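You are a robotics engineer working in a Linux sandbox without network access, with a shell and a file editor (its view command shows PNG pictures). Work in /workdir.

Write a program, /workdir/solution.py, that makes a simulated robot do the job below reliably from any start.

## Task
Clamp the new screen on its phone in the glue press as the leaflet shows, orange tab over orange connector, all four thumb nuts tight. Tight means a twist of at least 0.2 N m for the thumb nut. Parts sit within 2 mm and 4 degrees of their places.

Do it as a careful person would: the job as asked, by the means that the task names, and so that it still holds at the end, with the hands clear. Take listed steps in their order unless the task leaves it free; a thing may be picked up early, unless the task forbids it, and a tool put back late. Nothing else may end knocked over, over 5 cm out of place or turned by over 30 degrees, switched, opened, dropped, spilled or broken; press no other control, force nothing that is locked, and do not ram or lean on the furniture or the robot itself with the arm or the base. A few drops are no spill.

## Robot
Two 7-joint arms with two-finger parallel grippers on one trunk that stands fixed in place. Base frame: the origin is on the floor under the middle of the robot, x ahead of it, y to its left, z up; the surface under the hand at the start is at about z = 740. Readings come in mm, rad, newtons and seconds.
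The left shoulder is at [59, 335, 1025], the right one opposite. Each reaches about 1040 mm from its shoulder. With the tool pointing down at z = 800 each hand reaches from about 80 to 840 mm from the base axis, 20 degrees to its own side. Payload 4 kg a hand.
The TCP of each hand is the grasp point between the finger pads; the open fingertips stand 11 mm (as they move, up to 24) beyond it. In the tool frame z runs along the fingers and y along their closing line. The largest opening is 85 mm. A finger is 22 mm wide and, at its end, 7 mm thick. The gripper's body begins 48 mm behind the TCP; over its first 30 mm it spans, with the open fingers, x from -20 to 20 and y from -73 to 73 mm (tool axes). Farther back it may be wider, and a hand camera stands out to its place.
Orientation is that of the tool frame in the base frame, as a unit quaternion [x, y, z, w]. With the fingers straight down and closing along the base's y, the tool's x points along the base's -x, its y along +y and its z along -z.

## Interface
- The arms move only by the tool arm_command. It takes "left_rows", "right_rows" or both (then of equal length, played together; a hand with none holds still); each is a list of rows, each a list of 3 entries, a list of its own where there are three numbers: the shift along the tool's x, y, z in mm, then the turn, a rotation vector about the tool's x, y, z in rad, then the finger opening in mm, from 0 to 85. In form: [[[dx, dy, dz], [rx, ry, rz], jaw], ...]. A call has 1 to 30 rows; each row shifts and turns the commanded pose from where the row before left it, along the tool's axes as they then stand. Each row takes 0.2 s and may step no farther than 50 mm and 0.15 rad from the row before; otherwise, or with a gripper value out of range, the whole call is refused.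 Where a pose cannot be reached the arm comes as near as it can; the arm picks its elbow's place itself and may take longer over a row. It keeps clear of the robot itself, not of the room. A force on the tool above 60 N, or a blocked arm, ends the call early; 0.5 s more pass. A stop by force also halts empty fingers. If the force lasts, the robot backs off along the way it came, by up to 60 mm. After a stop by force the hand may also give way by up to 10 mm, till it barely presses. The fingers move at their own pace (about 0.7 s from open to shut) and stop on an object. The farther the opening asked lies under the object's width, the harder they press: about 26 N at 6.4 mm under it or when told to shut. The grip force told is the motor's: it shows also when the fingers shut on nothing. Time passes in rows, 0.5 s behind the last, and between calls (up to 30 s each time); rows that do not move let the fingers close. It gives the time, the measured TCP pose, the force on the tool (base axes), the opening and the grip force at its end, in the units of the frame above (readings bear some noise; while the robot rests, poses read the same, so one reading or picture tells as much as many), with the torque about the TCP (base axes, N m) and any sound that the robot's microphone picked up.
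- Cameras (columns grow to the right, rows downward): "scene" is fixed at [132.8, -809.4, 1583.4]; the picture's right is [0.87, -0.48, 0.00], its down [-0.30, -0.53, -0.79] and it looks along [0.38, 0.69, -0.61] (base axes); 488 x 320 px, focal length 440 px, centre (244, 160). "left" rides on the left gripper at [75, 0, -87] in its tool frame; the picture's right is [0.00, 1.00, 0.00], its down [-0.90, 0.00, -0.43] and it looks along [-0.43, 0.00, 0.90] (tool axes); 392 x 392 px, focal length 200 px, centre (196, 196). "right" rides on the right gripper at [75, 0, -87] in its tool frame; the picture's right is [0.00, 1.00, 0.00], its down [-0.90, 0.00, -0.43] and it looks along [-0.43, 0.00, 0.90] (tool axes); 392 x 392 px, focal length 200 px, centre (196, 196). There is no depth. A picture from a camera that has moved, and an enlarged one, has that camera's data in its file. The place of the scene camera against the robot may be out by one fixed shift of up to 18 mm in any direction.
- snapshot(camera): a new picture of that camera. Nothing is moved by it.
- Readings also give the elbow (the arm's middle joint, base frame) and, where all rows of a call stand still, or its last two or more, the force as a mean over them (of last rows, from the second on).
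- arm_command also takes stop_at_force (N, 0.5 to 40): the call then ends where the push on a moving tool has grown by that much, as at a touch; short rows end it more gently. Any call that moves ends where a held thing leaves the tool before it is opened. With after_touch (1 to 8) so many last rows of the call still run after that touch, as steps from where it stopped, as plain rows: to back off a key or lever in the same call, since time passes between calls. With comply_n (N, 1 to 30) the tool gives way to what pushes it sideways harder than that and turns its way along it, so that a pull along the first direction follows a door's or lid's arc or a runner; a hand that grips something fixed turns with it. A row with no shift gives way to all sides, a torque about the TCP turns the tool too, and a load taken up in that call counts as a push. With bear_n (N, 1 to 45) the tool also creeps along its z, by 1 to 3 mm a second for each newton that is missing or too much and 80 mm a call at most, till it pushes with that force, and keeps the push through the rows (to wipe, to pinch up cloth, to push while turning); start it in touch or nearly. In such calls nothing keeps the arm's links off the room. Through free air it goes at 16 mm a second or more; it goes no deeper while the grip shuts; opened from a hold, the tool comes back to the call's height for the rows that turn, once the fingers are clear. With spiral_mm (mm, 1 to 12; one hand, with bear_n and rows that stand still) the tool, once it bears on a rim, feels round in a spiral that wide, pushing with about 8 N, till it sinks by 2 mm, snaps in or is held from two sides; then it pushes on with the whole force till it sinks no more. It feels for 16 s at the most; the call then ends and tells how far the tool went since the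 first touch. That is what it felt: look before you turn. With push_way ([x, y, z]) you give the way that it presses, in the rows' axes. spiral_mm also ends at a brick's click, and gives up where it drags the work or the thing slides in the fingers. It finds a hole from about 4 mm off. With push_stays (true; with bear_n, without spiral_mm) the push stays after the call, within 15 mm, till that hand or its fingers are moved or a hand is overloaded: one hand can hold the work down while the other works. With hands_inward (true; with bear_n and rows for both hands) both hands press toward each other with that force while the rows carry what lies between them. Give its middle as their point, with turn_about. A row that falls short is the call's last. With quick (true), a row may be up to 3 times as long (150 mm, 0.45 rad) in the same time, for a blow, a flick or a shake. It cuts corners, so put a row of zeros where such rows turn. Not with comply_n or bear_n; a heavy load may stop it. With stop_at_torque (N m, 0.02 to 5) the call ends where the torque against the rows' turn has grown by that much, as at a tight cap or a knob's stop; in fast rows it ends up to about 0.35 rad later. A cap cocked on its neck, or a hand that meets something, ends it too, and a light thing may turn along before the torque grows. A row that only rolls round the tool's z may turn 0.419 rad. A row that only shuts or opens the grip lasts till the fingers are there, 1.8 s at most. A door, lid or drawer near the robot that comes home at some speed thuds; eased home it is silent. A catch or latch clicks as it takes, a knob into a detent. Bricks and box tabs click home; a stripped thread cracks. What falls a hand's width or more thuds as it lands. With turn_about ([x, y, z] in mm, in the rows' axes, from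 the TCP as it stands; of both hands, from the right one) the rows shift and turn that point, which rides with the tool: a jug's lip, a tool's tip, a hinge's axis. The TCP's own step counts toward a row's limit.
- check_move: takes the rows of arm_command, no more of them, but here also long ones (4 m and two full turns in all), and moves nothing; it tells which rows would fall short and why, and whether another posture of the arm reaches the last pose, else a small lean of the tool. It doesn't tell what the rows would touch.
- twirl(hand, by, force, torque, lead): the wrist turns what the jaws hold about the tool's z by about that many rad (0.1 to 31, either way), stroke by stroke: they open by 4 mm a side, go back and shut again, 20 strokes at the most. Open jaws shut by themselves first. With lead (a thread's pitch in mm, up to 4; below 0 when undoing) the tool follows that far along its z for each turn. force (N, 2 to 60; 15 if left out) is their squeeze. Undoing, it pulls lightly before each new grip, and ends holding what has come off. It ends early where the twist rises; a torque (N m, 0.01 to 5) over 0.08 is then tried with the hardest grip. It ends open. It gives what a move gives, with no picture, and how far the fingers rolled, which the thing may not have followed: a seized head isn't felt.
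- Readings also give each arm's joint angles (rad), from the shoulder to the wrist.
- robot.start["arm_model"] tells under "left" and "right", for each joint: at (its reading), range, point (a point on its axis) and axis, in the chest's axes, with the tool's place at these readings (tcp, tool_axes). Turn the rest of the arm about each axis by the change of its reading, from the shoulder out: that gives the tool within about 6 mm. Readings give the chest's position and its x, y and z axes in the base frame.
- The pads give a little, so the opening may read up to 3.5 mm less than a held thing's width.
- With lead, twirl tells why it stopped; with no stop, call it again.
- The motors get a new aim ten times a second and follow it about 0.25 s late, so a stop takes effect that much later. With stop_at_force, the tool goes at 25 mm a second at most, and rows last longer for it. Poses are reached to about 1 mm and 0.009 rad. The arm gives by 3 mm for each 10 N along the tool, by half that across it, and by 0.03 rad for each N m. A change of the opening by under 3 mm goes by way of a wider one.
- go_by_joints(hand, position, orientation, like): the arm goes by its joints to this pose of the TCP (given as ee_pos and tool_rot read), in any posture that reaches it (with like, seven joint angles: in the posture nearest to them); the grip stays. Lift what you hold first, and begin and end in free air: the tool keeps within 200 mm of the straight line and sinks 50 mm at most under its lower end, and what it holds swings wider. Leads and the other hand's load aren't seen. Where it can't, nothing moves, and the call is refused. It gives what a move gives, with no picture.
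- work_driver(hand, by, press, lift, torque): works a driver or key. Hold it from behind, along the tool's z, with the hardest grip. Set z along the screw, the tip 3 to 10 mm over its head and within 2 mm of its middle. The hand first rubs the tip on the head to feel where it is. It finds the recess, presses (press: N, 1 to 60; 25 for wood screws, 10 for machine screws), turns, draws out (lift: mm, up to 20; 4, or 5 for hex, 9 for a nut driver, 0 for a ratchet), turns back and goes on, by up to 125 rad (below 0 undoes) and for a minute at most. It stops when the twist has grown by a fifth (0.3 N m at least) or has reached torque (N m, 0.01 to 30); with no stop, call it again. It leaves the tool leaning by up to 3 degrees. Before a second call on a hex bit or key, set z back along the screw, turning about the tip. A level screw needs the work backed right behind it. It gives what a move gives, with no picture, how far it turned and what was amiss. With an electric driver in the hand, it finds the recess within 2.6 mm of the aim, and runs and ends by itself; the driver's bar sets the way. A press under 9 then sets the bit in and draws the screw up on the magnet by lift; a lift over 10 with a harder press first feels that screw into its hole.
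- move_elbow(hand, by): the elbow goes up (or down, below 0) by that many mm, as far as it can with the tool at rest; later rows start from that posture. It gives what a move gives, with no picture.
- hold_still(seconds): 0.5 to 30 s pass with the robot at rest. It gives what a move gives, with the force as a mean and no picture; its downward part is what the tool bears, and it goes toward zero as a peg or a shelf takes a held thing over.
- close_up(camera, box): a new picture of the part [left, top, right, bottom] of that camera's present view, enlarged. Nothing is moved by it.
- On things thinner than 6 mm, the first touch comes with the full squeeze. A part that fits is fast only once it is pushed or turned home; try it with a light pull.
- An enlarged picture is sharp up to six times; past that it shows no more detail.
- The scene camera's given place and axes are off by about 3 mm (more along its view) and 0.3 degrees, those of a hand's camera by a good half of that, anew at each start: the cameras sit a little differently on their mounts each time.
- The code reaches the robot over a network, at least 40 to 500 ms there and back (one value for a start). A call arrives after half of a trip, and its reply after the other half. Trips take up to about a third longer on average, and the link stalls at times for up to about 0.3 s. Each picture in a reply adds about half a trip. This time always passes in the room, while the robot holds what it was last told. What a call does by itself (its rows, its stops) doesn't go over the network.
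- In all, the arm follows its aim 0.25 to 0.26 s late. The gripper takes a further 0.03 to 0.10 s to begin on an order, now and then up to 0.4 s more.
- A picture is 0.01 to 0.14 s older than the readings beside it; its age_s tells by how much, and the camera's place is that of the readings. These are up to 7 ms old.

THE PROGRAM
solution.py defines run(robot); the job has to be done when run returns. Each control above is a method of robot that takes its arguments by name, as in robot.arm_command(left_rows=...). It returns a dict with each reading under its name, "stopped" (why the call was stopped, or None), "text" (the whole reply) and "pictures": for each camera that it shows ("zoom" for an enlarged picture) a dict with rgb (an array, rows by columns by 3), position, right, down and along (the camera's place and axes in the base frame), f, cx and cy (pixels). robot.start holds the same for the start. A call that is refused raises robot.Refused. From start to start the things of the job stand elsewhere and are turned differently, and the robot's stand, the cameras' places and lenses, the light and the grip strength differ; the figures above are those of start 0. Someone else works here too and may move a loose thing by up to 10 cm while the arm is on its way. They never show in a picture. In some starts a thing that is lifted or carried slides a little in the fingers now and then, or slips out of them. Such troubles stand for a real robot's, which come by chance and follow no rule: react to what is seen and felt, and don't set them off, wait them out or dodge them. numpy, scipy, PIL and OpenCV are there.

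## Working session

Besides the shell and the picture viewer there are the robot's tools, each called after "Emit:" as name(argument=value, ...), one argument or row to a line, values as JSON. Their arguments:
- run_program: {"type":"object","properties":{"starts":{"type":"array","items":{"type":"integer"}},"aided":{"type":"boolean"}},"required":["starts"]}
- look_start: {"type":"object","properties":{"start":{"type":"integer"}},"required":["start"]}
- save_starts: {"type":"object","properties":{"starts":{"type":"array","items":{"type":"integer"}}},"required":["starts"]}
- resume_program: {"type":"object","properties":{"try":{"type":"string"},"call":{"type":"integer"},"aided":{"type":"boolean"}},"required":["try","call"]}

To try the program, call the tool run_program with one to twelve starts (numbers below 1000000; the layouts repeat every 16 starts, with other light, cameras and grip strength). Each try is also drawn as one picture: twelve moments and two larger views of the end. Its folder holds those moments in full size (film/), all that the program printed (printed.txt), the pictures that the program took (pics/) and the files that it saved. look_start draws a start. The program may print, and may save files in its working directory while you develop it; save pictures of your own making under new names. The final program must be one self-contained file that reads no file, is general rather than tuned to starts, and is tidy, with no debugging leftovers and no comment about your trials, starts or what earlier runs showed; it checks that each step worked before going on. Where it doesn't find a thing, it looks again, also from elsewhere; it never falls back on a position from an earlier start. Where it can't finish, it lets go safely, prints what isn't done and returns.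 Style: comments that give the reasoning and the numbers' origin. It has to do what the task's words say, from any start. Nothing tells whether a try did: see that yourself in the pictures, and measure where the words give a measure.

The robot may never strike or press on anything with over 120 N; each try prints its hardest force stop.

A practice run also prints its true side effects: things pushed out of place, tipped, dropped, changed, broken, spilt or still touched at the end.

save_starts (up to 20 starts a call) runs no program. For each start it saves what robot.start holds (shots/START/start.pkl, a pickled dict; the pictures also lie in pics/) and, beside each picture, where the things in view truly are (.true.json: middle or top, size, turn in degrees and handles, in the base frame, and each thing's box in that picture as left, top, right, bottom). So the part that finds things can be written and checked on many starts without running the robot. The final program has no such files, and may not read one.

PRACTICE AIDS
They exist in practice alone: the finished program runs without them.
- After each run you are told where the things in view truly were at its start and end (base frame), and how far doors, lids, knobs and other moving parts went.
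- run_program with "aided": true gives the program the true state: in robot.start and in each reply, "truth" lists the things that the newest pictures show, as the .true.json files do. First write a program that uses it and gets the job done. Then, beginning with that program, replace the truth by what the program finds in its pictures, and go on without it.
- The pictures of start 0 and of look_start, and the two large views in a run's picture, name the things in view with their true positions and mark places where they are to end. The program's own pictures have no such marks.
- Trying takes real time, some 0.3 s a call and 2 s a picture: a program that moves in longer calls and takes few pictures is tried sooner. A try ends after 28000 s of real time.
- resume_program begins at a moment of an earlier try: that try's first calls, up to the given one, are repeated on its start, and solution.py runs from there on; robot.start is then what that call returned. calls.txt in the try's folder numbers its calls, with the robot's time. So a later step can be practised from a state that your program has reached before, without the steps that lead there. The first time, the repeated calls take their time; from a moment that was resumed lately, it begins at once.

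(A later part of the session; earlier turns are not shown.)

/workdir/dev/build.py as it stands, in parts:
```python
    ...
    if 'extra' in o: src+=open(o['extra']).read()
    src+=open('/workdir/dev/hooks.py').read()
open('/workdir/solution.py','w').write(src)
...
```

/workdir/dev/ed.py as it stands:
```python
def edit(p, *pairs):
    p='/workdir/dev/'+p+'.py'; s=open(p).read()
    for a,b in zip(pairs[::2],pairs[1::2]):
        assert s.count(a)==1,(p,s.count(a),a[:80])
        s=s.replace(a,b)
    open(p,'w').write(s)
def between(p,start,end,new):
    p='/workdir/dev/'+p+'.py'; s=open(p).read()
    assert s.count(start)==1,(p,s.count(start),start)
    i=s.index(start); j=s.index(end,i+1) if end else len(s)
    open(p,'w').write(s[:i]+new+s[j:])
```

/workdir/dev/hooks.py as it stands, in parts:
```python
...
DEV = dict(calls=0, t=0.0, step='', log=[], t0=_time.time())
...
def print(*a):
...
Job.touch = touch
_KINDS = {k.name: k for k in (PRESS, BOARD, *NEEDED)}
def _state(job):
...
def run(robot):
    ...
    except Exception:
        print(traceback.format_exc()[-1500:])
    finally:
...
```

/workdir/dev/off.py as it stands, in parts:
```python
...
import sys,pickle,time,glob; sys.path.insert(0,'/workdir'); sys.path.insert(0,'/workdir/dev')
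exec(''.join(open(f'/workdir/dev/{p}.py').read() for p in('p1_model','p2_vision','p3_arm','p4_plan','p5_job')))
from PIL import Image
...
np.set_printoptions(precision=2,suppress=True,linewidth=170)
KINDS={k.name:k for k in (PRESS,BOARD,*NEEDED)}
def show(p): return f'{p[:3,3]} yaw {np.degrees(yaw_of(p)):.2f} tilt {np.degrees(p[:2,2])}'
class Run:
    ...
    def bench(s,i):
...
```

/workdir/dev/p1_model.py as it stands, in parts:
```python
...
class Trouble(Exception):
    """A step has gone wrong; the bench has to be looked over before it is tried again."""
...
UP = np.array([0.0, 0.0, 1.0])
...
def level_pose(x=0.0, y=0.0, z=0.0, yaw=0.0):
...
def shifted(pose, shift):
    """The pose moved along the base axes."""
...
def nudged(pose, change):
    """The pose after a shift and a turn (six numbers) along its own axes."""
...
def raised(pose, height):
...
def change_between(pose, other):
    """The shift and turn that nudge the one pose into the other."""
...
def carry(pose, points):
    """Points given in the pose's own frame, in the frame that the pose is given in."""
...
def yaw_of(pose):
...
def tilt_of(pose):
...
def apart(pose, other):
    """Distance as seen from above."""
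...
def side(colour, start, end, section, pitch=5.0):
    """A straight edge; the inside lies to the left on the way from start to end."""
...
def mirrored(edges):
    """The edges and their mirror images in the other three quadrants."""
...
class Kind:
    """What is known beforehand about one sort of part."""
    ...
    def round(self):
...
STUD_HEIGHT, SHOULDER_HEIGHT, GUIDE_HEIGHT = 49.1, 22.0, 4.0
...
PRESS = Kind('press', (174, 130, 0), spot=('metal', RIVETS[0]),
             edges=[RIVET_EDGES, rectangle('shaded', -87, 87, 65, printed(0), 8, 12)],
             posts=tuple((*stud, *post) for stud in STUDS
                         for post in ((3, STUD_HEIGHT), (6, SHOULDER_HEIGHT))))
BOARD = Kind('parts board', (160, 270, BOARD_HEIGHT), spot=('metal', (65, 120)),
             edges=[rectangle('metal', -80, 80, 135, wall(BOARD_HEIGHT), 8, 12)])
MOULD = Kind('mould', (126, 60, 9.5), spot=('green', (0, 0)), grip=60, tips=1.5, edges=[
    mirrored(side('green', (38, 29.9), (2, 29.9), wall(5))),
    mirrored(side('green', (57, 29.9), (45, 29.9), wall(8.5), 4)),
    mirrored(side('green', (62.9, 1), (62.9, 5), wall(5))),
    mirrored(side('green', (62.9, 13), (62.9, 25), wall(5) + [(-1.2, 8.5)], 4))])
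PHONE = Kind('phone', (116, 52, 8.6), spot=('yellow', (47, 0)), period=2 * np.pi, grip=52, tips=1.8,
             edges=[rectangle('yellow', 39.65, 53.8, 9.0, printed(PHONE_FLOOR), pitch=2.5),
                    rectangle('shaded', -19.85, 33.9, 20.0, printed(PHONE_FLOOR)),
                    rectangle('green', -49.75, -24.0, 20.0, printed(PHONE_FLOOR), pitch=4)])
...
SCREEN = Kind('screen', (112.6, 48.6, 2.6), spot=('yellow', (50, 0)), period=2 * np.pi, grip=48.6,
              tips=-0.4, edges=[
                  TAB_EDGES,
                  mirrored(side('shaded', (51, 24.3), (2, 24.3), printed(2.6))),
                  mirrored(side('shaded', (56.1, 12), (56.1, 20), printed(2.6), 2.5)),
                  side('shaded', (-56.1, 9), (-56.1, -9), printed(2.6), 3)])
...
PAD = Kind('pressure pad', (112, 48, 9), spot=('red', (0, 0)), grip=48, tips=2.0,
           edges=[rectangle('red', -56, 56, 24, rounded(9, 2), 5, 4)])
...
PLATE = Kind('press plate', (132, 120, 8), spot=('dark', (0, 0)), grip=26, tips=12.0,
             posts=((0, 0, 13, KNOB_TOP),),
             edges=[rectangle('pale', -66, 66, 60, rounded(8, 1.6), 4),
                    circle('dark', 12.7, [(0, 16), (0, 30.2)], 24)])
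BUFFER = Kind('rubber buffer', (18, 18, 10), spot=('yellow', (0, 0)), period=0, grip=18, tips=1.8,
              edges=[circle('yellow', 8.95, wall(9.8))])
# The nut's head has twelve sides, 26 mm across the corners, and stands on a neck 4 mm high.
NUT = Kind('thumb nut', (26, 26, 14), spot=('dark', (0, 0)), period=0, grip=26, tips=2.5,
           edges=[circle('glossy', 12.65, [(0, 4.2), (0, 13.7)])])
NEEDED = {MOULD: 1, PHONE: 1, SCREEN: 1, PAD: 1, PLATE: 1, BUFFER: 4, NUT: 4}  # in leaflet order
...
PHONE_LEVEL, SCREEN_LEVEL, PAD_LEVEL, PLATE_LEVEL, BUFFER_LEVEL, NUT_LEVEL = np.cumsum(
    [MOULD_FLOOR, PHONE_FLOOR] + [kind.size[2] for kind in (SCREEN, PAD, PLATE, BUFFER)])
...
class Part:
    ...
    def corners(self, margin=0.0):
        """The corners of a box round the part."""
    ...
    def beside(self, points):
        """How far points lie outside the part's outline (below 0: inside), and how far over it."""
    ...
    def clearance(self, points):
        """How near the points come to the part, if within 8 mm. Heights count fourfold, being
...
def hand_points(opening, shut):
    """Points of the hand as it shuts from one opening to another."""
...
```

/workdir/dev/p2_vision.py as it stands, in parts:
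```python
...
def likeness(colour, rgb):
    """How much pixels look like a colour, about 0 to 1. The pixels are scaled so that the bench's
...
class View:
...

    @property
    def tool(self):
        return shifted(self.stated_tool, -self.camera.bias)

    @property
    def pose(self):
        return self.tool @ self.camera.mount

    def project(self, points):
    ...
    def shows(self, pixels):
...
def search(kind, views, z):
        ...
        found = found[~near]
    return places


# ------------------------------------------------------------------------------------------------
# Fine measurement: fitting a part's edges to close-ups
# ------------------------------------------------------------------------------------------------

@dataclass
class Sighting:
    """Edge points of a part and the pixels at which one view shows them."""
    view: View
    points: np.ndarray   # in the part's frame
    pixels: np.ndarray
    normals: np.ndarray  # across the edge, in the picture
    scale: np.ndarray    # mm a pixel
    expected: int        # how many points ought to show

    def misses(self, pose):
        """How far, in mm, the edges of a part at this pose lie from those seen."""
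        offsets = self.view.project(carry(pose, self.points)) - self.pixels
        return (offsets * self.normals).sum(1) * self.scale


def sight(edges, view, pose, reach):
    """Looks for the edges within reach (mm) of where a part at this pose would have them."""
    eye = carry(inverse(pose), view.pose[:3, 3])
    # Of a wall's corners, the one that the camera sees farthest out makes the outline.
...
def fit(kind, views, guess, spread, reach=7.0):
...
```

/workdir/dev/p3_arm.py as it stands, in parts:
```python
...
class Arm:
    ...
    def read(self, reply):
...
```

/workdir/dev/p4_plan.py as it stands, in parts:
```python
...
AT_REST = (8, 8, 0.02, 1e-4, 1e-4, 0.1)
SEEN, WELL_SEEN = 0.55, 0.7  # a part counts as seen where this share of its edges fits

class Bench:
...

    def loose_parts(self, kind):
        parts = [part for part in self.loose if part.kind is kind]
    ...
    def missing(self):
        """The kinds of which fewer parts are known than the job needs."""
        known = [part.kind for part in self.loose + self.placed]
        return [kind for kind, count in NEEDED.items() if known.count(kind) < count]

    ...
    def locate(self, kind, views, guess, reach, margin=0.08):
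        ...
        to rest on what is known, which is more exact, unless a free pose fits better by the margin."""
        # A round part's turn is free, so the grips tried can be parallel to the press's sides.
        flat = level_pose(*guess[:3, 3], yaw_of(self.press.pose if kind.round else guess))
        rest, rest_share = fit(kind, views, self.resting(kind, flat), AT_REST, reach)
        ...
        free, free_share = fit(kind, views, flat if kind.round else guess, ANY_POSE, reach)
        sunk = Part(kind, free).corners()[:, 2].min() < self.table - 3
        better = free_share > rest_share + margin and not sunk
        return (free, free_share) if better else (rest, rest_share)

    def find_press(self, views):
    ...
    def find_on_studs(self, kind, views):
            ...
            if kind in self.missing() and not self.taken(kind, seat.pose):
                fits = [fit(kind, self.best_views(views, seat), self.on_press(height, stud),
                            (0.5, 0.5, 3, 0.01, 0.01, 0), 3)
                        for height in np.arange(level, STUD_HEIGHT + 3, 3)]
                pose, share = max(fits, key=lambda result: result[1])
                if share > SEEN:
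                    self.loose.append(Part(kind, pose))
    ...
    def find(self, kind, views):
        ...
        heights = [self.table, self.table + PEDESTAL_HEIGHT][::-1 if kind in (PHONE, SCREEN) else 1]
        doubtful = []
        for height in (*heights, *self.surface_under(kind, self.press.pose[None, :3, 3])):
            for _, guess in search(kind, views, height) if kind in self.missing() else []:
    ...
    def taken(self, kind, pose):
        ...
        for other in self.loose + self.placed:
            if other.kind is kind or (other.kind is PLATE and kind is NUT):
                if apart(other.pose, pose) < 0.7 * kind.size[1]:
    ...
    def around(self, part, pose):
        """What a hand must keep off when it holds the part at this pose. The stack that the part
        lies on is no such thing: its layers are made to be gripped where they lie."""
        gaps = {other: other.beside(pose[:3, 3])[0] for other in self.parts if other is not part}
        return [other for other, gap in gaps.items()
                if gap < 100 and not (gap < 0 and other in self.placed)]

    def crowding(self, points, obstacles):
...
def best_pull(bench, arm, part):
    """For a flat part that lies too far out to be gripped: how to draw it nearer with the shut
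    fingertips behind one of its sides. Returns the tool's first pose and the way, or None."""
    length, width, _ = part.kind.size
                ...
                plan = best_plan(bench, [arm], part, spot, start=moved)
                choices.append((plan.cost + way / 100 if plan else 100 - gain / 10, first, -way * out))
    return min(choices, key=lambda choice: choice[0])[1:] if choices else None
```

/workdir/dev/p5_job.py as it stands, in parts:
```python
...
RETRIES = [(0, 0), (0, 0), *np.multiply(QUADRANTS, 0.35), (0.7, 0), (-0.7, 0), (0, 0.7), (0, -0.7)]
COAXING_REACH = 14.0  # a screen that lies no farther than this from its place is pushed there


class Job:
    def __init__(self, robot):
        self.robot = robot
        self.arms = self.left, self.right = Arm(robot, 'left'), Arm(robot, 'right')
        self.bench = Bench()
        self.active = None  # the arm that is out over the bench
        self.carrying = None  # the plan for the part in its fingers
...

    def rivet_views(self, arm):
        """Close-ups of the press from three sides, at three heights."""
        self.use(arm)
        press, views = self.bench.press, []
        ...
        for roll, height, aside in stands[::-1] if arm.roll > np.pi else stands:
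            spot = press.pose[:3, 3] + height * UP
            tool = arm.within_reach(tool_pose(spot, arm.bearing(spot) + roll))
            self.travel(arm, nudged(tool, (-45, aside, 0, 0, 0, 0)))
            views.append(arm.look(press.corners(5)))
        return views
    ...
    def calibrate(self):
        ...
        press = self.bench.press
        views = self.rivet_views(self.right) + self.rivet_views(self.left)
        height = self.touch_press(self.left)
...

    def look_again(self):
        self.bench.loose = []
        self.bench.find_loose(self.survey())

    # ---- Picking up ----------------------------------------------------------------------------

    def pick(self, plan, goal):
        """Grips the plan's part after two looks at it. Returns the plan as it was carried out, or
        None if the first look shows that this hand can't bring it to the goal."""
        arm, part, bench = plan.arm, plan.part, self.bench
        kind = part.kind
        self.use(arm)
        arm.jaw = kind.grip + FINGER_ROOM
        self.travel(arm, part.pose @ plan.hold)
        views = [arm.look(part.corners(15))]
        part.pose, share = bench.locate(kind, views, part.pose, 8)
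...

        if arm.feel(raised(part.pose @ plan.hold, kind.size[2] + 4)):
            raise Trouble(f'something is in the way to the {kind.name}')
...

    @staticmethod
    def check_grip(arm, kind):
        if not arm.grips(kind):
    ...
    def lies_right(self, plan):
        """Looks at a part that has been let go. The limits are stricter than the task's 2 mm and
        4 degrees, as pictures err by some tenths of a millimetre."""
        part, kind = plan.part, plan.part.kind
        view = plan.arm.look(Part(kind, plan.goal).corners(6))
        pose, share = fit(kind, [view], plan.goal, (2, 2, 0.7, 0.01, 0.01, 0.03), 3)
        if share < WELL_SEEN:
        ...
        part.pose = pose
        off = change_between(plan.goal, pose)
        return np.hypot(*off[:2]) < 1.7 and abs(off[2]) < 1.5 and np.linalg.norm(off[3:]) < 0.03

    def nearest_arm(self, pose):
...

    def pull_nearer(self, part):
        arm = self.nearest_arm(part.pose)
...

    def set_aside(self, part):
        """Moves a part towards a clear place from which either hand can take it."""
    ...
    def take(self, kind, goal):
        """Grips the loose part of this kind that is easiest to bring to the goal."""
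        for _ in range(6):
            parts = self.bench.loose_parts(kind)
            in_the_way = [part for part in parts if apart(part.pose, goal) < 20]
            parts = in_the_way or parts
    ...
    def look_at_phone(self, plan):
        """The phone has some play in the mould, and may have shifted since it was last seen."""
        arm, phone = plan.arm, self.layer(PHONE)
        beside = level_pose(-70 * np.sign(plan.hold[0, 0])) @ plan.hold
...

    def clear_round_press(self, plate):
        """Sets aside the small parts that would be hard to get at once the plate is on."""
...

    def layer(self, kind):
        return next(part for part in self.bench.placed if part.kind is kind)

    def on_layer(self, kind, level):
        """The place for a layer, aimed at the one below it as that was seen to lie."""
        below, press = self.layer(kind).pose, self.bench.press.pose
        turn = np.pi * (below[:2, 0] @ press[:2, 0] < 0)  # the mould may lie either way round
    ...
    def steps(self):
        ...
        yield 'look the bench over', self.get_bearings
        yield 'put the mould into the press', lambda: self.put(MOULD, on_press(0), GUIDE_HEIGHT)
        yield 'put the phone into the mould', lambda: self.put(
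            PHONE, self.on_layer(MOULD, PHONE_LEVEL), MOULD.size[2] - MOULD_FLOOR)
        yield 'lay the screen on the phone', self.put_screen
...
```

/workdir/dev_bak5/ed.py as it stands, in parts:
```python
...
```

```bash
cd /workdir && python3 - <<'E'
import sys; sys.path.insert(0,'/workdir/dev')
from ed import *
edit('p1_model', """# The nut's head has twelve sides""", """# A buffer that has fallen may stay on its side, like a wheel; x is then along its axis.
ON_ITS_SIDE = Kind('buffer on its side', (10, 18, 18), spot=BUFFER.spot, edges=[
    mirrored(side('yellow', (5, 0.5), (5, 3), [(0, 0.3), (0, 17.3)], 1)),
    mirrored(side('yellow', (5, 5), (5, 6), [(0, 1.8), (0, 15.8)], 1)),
    mirrored(side('yellow', (4, 9), (0.5, 9), [
        (9 * np.cos(a) - 9, 8.8 + 9 * np.sin(a)) for a in np.linspace(-0.8, 0.8, 9)], 1))])
# The nut's head has twelve sides""")
edit('p2_vision', """    return places


""", """    return places


def search_aslant(kind, views, guess):
    \"\"\"The pose of a part that lies near the guess at any slant. Poses drawn at random are scored
    as in search, and then drawn anew round the best of them, ever more closely.\"\"\"
    maps = [(view, edges, likeness(edges.colour, cv2.GaussianBlur(view.rgb, (0, 0), 2)))
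            for view in views for edges in kind.edges]
    random = np.random.default_rng(0)
    middle, spread = np.zeros(6), np.array([12, 12, 15, 0.35, 0.35, 0.15])
    for _ in range(10):
        changes = random.normal(middle, spread, (500, 6))
        axes = guess[:3, :3] @ Rotation.from_rotvec(changes[:, 3:]).as_matrix()
        scores = 0
        for view, edges, like in maps:
            sides = np.array([edges.points + d * edges.normals for d in (-3, 3)])[:, ::2]
            points = np.insert(sides, 2, np.mean(edges.section, 0)[1], -1)[:, None]
            pixels = view.project(points @ axes.swapaxes(1, 2) + carry(guess, changes[:, None, :3]))
            inner, outer = map_coordinates(like, [pixels[..., 1], pixels[..., 0]], order=0)
            scores += (np.clip(inner - outer, 0, 1) * view.shows(pixels).all(0)).sum(1)
        best = changes[np.argsort(scores)[-20:]]
        middle, spread = best.mean(0), (spread + 2 * best.std(0)) / 3
    return nudged(guess, middle)


""")
edit('p4_plan', """        known = [part.kind for part in self.loose + self.placed]
""", """        known = [part.true_kind for part in self.loose + self.placed]
""",
"""        # A round part's turn is free, so the grips tried can be parallel to the press's sides.
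""", """        if kind is ON_ITS_SIDE:  # so small an outline hardly shows its turn to the search
            turned = [level_pose(*guess[:3, 3], yaw) for yaw in np.arange(6) * np.pi / 6]
            return best_of(fit(kind, views, self.resting(kind, pose), (*AT_REST[:5], 0.4), reach)
                           for pose in turned)
        # A round part's turn is free, so the grips tried can be parallel to the press's sides.
""",
"""                fits = [fit(kind, self.best_views(views, seat), self.on_press(height, stud),
                            (0.5, 0.5, 3, 0.01, 0.01, 0), 3)
                        for height in np.arange(level, STUD_HEIGHT + 3, 3)]
                pose, share = max(fits, key=lambda result: result[1])
""", """                pose, share = best_of(
                    fit(kind, self.best_views(views, seat), self.on_press(height, stud),
                        (0.5, 0.5, 3, 0.01, 0.01, 0), 3)
                    for height in np.arange(level, STUD_HEIGHT + 3, 3))
""")
between('p4_plan', "        doubtful = []\n", "    @staticmethod\n    def best_views", """        heights += list(self.surface_under(kind, self.press.pose[None, :3, 3]))
        doubtful = []
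        for shape, height in product([kind] + [ON_ITS_SIDE] * (kind is BUFFER), heights):
            for _, guess in search(shape, views, height) if kind in self.missing() else []:
                if kind in self.missing() and not self.taken(kind, guess):
                    best = self.best_views(views, Part(shape, guess))
                    pose, share = self.locate(shape, best, guess, 6, margin=0.4)
                    # A small part may lie on another loose one, but it doesn't float.
                    if kind.round and pose[2, 3] > self.surface_under(kind, pose[None, :3, 3]) + 15:
                        continue
                    if share > 0.8 and shape is kind:
                        self.add(Part(shape, pose))
                    elif share > 0.45:
                        doubtful.append((share, Part(shape, pose)))
        for _, part in sorted(doubtful, key=lambda candidate: -candidate[0]):
            self.add(part)

    def find_on_press(self, kind, views):
        \"\"\"Searches close views of the press for a large part that has fallen there. It may lean
        on a stud or on the stack, but a pose at rest counts unless another fits clearly better.\"\"\"
        known = [part for part in self.loose + self.placed if part.kind is kind]
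        if any(part in self.placed or not self.by_press(part.pose) for part in known):
            return
        fits = [self.locate(kind, views, part.pose, 6) for part in known]
        fits = [(pose, share + 0.08) for pose, share in fits] + [(None, 0.45)]
        for view in views:
            places = search(kind, [view], self.on_press(STUD_HEIGHT / 2)[2, 3])
            for guess in [guess for _, guess in places if self.by_press(guess)][:2]:
                fits.append(fit(kind, views, search_aslant(kind, views, guess), ANY_POSE, 5))
        pose, _ = best_of(fits)
        if pose is not None:
            self.loose = [part for part in self.loose if part not in known] + [Part(kind, pose)]

    def by_press(self, pose):
        \"\"\"Whether a large part whose middle lies here may reach over the press.\"\"\"
        return self.press.beside(pose[:3, 3])[0] < 50

    def add(self, part):
        if part.true_kind in self.missing() and not self.taken(part.true_kind, part.pose):
            self.loose.append(part)

""")
edit('p4_plan', "            if other.kind is kind or (other.kind is PLATE and kind is NUT):", "            if other.true_kind is kind or (other.kind is PLATE and kind is NUT):",
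"""        return [other for other, gap in gaps.items()
                if gap < 100 and not (gap < 0 and other in self.placed)]
""", """        return [other for other, gap in gaps.items()
                if gap < 100 and not (gap < 0 and other in self.placed and tilt_of(pose) < 0.05)]
""", "The stack that the part\n        lies on is no such thing", "The stack that the part\n        lies flat on is no such thing")
edit('p1_model', """    @property
    def top(self):
        posts""", """    @property
    def true_kind(self):
        return BUFFER if self.kind is ON_ITS_SIDE else self.kind

    @property
    def top(self):
        posts""")
s=open('/workdir/dev/p2_vision.py').read()
s=s.rstrip('\n')+'''


def best_of(fits):
    return max(fits, key=lambda result: result[1])


'''
open('/workdir/dev/p2_vision.py','w').write(s)
for f in ('off.py','hooks.py'):
    t=open('/workdir/dev/'+f).read().replace('(PRESS,BOARD,*NEEDED)','(PRESS,BOARD,ON_ITS_SIDE,*NEEDED)').replace('(PRESS, BOARD, *NEEDED)','(PRESS, BOARD, ON_ITS_SIDE, *NEEDED)'); open('/workdir/dev/'+f,'w').write(t)
E
tail -c 300 dev_bak6/p2_vision.py | cat -A | tail -4
cat > dev/t20.py <<'E'
exec(open('/workdir/dev/off.py').read().split("if __name__")[0])
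# lying buffers in the surveys of run 019
ims=[]
for name,step in (('019_start67',10),('019_start69',10),('019_start70',10),('019_start73',9)):
    r=Run(name); step=max(r.states); b=r.bench(step); c0=r.states[step]['calls']
    ns=sorted(n for n in r.d['views'] if n>c0 and abs(r.d['views'][n]['stated'][2,3]-1040)<8)
    groups=[];
    for n in ns:
        if not groups or n-groups[-1][-1]>6 or len(groups[-1])==6: groups.append([])
        groups[-1].append(n)
    for g in [g for g in groups if len(g)>=5][:3]:
        views=[r.view(n) for n in g]; b.loose=[]; t=time.time()
        b.find_loose(views)
        print(name,g,round(time.time()-t),'s missing',[k.name for k in b.missing()])
        for p in b.loose:
            if p.true_kind is BUFFER:
                best=b.best_views(views,p)
                print('   ',p.kind.name,show(p.pose),'shares side/flat',round(b.locate(ON_ITS_SIDE,best,p.pose,6)[1],2),round(b.locate(BUFFER,best,p.pose,6)[1],2))
E
python3 dev/t20.py
```

```text
        share = close.sum() / sum(s.expected for s in sightings)$
    return pose, share$
$
$
019_start67 [375, 376, 379, 380, 382, 383] 12 s missing []
    buffer on its side [ 639.66 -109.81  739.93] yaw 150.49 tilt [-0.  0.] shares side/flat 0.95 0.42
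019_start67 [386, 387, 389, 390, 393, 394] 11 s missing []
    buffer on its side [ 640.52 -110.1   739.93] yaw 157.48 tilt [-0.  0.] shares side/flat 0.7 0.5
019_start67 [397, 398, 401, 402, 404, 405] 19 s missing []
    buffer on its side [ 640.91 -110.26  739.93] yaw -24.99 tilt [-0.  0.] shares side/flat 0.68 0.52
019_start69 [501, 502, 504, 505, 508, 509] 15 s missing []
    buffer on its side [575.23 115.61 739.92] yaw 46.39 tilt [0. 0.] shares side/flat 0.93 0.52
019_start69 [515, 516, 518, 519, 522, 523] 11 s missing []
    buffer on its side [575.04 115.03 739.92] yaw 45.71 tilt [0. 0.] shares side/flat 0.95 0.48
019_start69 [529, 530, 532, 533, 536, 537] 12 s missing []
    buffer on its side [574.77 115.65 739.92] yaw 48.03 tilt [0. 0.] shares side/flat 0.98 0.41
019_start70 [321, 322, 325, 326, 328, 329] 8 s missing []
    buffer on its side [677.58 -94.94 739.86] yaw 142.68 tilt [-0.  0.] shares side/flat 0.98 0.42
019_start70 [332, 333, 335, 336, 339, 340] 9 s missing []
    buffer on its side [678.26 -94.26 739.86] yaw -35.73 tilt [-0.  0.] shares side/flat 0.72 0.47
019_start70 [343, 344, 347, 348, 350, 351] 11 s missing []
    buffer on its side [677.3  -93.37 739.86] yaw -30.99 tilt [-0.  0.] shares side/flat 0.94 0.53
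019_start73 [419, 420, 423, 424, 426, 427] 16 s missing []
    buffer on its side [591.22 -59.96 739.93] yaw -25.31 tilt [-0.  0.] shares side/flat 0.9 0.25
    buffer on its side [ 712.12 -182.87  739.93] yaw 26.26 tilt [-0. -0.] shares side/flat 0.86 0.36
019_start73 [430, 431, 433, 434, 437, 438] 16 s missing []
    buffer on its side [ 712.01 -182.9   739.93] yaw 29.52 tilt [-0. -0.] shares side/flat 1.0 0.48
    buffer on its side [590.37 -59.79 739.93] yaw 153.38 tilt [-0.  0.] shares side/flat 0.89 0.5
019_start73 [441, 442, 445, 446, 448, 449] 20 s missing []
    buffer on its side [ 712.1  -183.38  739.93] yaw 25.57 tilt [-0. -0.] shares side/flat 1.0 0.42
    buffer on its side [590.33 -59.37 739.93] yaw 152.63 tilt [-0.  0.] shares side/flat 0.87 0.42
```

```bash
cd /workdir && python3 - <<'E'
import sys; sys.path.insert(0,'/workdir/dev')
from ed import *
s=open('/workdir/dev/p4_plan.py').read()
s=s.rstrip('\n')+'''


def best_tip(bench, arms, buffer):
    """For a buffer on its side: how to push it over with the shut fingertips. They are held 13 mm
    high, so that they meet its upper edge and are clear of it once it lies flat. Returns the arm,
    the tool's first pose and the way, or None."""
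    others = [other for other in bench.parts if other is not buffer]
    choices = []
    for arm, sign, quarter in product(arms, (1, -1), range(4)):
        first = fingertip_at(arm, carry(buffer.pose, (-21 * sign, 0, 13)),
                             yaw_of(buffer.pose) + quarter * np.pi / 2)
        way = 26 * sign * buffer.pose[:3, 0]
        fallen = Part(BUFFER, buffer.pose @ level_pose(14 * sign, 0, 1.5))
        cost = awkwardness(arm, first, slack=30) + 0.1 * abs(arm.roll_at(first) - np.pi)
        cost += sum(bench.crowding(carry(tool, hand_points(0, 0)), others)
                    for tool in (first, shifted(first, way)))
        cost += 8 - min(other.clearance(fallen.corners()) for other in others)
        if cost < np.inf:
            choices.append((cost, arm, first, way))
    return min(choices, key=lambda choice: choice[0])[1:] if choices else None


'''
open('/workdir/dev/p4_plan.py','w').write(s)
edit('p4_plan', """    fingertips behind one of its sides. Returns the tool's first pose and the way, or None.""", """    fingertips behind one of its sides. Returns the arm, the tool's first pose and the way, or
    None.""",
"""                choices.append((plan.cost + way / 100 if plan else 100 - gain / 10, first, -way * out))
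""", """                cost = plan.cost + way / 100 if plan else 100 - gain / 10
                choices.append((cost, arm, first, -(way + 6) * out))
""")
edit('p5_job', """    def rivet_views(self, arm):
        \"\"\"Close-ups of the press from three sides, at three heights.\"\"\"
""", """    def press_views(self, arm, margin):
        \"\"\"Close-ups of the press and a margin round it, from three sides and at three heights.\"\"\"
""", "            spot = press.pose[:3, 3] + height * UP\n", "            spot = press.pose[:3, 3] + (height + margin / 2) * UP\n",
"press.corners(5)", "press.corners(margin)",
"self.rivet_views(self.right) + self.rivet_views(self.left)", "self.press_views(self.right, 5) + self.press_views(self.left, 5)",
"""    def look_again(self):
        self.bench.loose = []
        self.bench.find_loose(self.survey())
""", """    def look_again(self):
        \"\"\"Finds all loose parts anew, and looks closely at the press while its stack is open.\"\"\"
        bench = self.bench
        bench.loose = []
        bench.find_loose(self.survey())
        if not bench.layer(PLATE):
            views = self.press_views(self.nearest_arm(bench.press.pose), 50)
            pad = bench.layer(PAD)
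            if pad:  # nothing holds it yet, so what has fallen on it may have shifted it
                pose, share = fit(PAD, views, pad.pose, PLACED, 3)
                if share < SEEN or not in_place(pose, self.on_layer(SCREEN, PAD_LEVEL)):
                    bench.placed.remove(pad)
            for kind in (MOULD, PHONE, SCREEN, PAD, PLATE):
                bench.find_on_press(kind, views)
""",
"arm.feel(raised(part.pose @ plan.hold, kind.size[2] + 4))", "arm.feel(part.pose @ level_pose(z=kind.size[2] + 4) @ plan.hold)",
"""        \"\"\"Looks at a part that has been let go. The limits are stricter than the task's 2 mm and
        4 degrees, as pictures err by some tenths of a millimetre.\"\"\"
""", """        \"\"\"Looks at a part that has been let go.\"\"\"
""",
"(2, 2, 0.7, 0.01, 0.01, 0.03), 3)", "PLACED, 3)",
"""        off = change_between(plan.goal, pose)
        return np.hypot(*off[:2]) < 1.7 and abs(off[2]) < 1.5 and np.linalg.norm(off[3:]) < 0.03
""", """        return in_place(pose, plan.goal)
""",
"""COAXING_REACH = 14.0  # a screen that lies no farther than this from its place is pushed there

""", """COAXING_REACH = 14.0  # a screen that lies no farther than this from its place is pushed there


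def in_place(pose, goal):
    \"\"\"Stricter than the task's 2 mm and 4 degrees, as pictures err by some tenths of a millimetre.\"\"\"
    off = change_between(goal, pose)
    return np.hypot(*off[:2]) < 1.7 and abs(off[2]) < 1.5 and np.linalg.norm(off[3:]) < 0.03

""")
between('p5_job', "    def pull_nearer(self, part):", "    def set_aside(self, part):", '''    def push(self, part, stroke):
        """Pushes a part with the shut fingertips, as best_pull or best_tip have planned it."""
        if stroke is None:
            raise Trouble(f'the {part.kind.name} cannot be gripped where it lies')
        arm, first, way = stroke
        self.use(arm)
        arm.jaw = 0.0
        self.travel(arm, first)
        if arm.feel(first):
            raise Trouble(f'there is no room behind the {part.kind.name}')
        if arm.feel(shifted(first, way), step=3):
            raise Trouble(f'the {part.kind.name} does not give way')
        arm.move(shifted(arm.aim, -3 * way / np.linalg.norm(way)))
        return way / np.linalg.norm(way)

    def pull_nearer(self, part):
        flat = not part.kind.round and part.kind is not PLATE
        stroke = best_pull(self.bench, self.nearest_arm(part.pose), part) if flat else None
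        direction = self.push(part, stroke)
        part.pose = shifted(part.pose, stroke[2] - 6 * direction)

    def tip_over(self, buffer):
        """Looks closely at what seems a buffer on its side, and pushes it over if it is one."""
        arm, spot = self.nearest_arm(buffer.pose), buffer.pose[:3, 3]
        self.use(arm)
        arm.jaw = 60.0
        self.travel(arm, arm.allowed(tool_pose(spot, arm.bearing(spot) + np.pi)))
        views = [arm.look(buffer.corners(20))]
        pose, flat_share = self.bench.locate(BUFFER, views, buffer.pose, 8)
        buffer.pose, share = self.bench.locate(ON_ITS_SIDE, views, buffer.pose, 8)
        if share > max(flat_share, SEEN):
            direction = self.push(buffer, best_tip(self.bench, self.arms, buffer))
            pose = shifted(buffer.pose, 14 * direction)  # half its height and half its width
        buffer.kind, buffer.pose = BUFFER, pose

''')
edit('p5_job', """        for _ in range(6):
            parts = self.bench.loose_parts(kind)
""", """        for part in self.bench.loose:
            if part.kind is ON_ITS_SIDE and kind is BUFFER:
                self.tip_over(part)
        for _ in range(6):
            parts = self.bench.loose_parts(kind)
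""",
"""    def clear_round_press(self, plate):""", """    def put_pad(self):
        self.put(PAD, self.on_layer(SCREEN, PAD_LEVEL), 0)

    def put_plate(self):
        \"\"\"A plate that has fallen on the press is taken off first, to see to the pad under it.\"\"\"
        plate = self.bench.loose_parts(PLATE)[0]
        if plate.pose[2, 3] > self.bench.press.pose[2, 3]:
            self.set_aside(plate)
            self.look_again()
        if not self.bench.layer(PAD):
            self.put_pad()
        self.put(PLATE, self.bench.on_press(PLATE_LEVEL), STUD_HEIGHT - PLATE_LEVEL)

    def clear_round_press(self, plate):""",
"""    def layer(self, kind):
        return next(part for part in self.bench.placed if part.kind is kind)

""", "",
"self.layer(PHONE)", "self.bench.layer(PHONE)", "self.layer(kind).pose", "self.bench.layer(kind).pose",
"""lambda: self.put(
            PAD, self.on_layer(SCREEN, PAD_LEVEL), 0)
""", "self.put_pad\n",
"""lambda: self.put(
            PLATE, on_press(PLATE_LEVEL), STUD_HEIGHT - PLATE_LEVEL)
""", "self.put_plate\n")
edit('p4_plan', """    def loose_parts(self, kind):""", """    def layer(self, kind):
        return next((part for part in self.placed if part.kind is kind), None)

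    def loose_parts(self, kind):""",
"SEEN, WELL_SEEN = 0.55", "PLACED = (2, 2, 0.7, 0.01, 0.01, 0.03)\nSEEN, WELL_SEEN = 0.55")
E
cat > dev/x8.py <<'E'

# ---- experiment: parts are let fall on their way (uniformly along it, in motion), to exercise the recovery
X6 = dict(rng=None, seen={})
_bring = Job.bring_over
def bring_over(self, plan, entry):
    arm, kind = plan.arm, plan.part.kind
    if X6['rng'] is None: X6['rng'] = np.random.default_rng(int(abs(self.bench.press.pose[0, 3]) * 1000))
    rng = X6['rng']; key = DEV['step']
    first = key not in X6['seen']; X6['seen'][key] = 1
    if not first or rng.random() > X8P.get(kind.name, 0): return _bring(self, plan, entry)
    goal = plan.goal @ plan.hold; height = self.bench.top + plan.hold[2, 3] + 14
    arm.rise(max(height - arm.pose[2, 3], 1))
    goal = raised(goal, max(height - goal[2, 3], 0))
    if not kind.round:   # at rest, 15 to 80 mm short of the goal
        rows = arm.way_to(goal, 10); d = apart(arm.pose, goal); short = rng.uniform(15, 80)
        k = int(len(rows) * max(1 - short / d, 0)); t = arm.aim
        for c in rows[:k]: t = nudged(t, c)
        arm.move(t); arm.set_jaw(kind.grip + 8); where = f'{apart(arm.pose, goal):.0f} short'
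    else:
        rows = arm.way_to(goal, ROW_SHIFT)
        if arm.rows_clear_of_wall(rows) < len(rows): arm.raise_elbow(); rows = arm.way_to(goal, ROW_SHIFT)
        k = rng.integers(max(len(rows) - 2, 1)); arm.play(rows[:max(k - 8, 0)]); part = rows[max(k - 8, 0):k + 3]; k -= max(k - 8, 0)
        rep = self.robot.arm_command(**{arm.name + '_rows': [[c[:3].tolist(), c[3:].tolist(), arm.jaw if i < k else kind.grip + 6] for i, c in enumerate(part)]})
        arm.read(rep); arm.aim = arm.pose; arm.jaw = kind.grip + 6; where = f'near {arm.pose[:2, 3].round()}'
    self.carrying = None
    raise Trouble(f'DROP {where}')
Job.bring_over = bring_over
_again = Job.look_again
def look_again(self):
    _again(self)
    for p in self.bench.loose:
        if tilt_of(p.pose) > 0.05 or p.kind is ON_ITS_SIDE or p.pose[2, 3] > 760: print(f'  {p.kind.name} {(p.pose[:3,3]-self.bench.press.pose[:3,3]).round()} yaw {np.degrees(yaw_of(p.pose)):.0f} tilt {np.degrees(p.pose[2,:2]).round()}')
Job.look_again = look_again
_attempt = Job.attempt
def attempt(self, name, step):
    n = [0]
    def counted():
        n[0] += 1
        if n[0] > 5: raise KeyError('given up')
        return step()
    return _attempt(self, name, counted)
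Job.attempt = attempt
X8P = {'mould': 0.6, 'phone': 0.6, 'screen': 0.5, 'pressure pad': 0.7, 'press plate': 0.7, 'rubber buffer': 0.4, 'thumb nut': 0.6}
E
sed -i "s/print(traceback.format_exc()\[-1500:\])/print(traceback.format_exc()[-(1500 if 'given up' not in traceback.format_exc() else 22):])/" dev/hooks.py
python3 dev/build.py dev v=1 until=14 extra=dev/x8.py
cat > dev/t21.py <<'E'
exec(open('/workdir/dev/off.py').read().split("if __name__")[0])
for name,kind in (('019_start68',PAD),('019_start72',PLATE)):
    r=Run(name); step=max(r.states); b=r.bench(step); c0=r.states[step]['calls']
    ns=sorted(n for n in r.d['views'] if n>c0 and abs(r.d['views'][n]['stated'][2,3]-1040)<8)[:12]
    for g in (ns[:6],ns[6:]):
        views=b.best_views([r.view(n) for n in g],b.press); b.loose=[]; t=time.time()
        b.find_on_press(kind,views)
        print(name,round(time.time()-t),'s',[(show(p.pose),fit(kind,views,p.pose,ANY_POSE,2)[1]) for p in b.loose])
E
python3 dev/t21.py
```

```text
2168 lines
019_start68 3 s [('[600.17   9.91 716.21] yaw 94.00 tilt [19.72 -5.12]', np.float64(0.782051282051282))]
019_start68 2 s [('[595.94  20.5  740.72] yaw 93.33 tilt [-11.2   -7.51]', np.float64(0.8461538461538461))]
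019_start72 5 s []
019_start72 5 s [('[632.14  22.03 797.03] yaw 89.93 tilt [-0.1  17.72]', np.float64(0.8554913294797688))]
```

```bash
cd /workdir && python3 - <<'E'
import sys; sys.path.insert(0,'/workdir/dev')
from ed import *
edit('p4_plan', """        sunk = Part(kind, free).corners()[:, 2].min() < self.table - 3
        better = free_share > rest_share + margin and not sunk
        return (free, free_share) if better else (rest, rest_share)
""", """        better = free_share > rest_share + margin and not self.sunk(kind, free)
        return (free, free_share) if better else (rest, rest_share)

    def sunk(self, kind, pose):
        return Part(kind, pose).corners()[:, 2].min() < self.table - 3
""", """        fits = [self.locate(kind, views, part.pose, 6) for part in known]
        fits = [(pose, share + 0.08) for pose, share in fits] + [(None, 0.45)]
""", """        fits = [self.locate(kind, views, part.pose, 6) for part in known]
        fits = [(pose, share + 0.08) for pose, share in fits]
""", """        pose, _ = best_of(fits)
        if pose is not None:
            self.loose = [part for part in self.loose if part not in known] + [Part(kind, pose)]
""", """        fits = [(pose, share) for pose, share in fits if share > 0.45 and not self.sunk(kind, pose)]
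        if fits:
            self.loose = [part for part in self.loose if part not in known]
            self.loose.append(Part(kind, best_of(fits)[0]))
""")
E
python3 dev/build.py dev v=1 until=14 extra=dev/x8.py
```

```text
2171 lines
```

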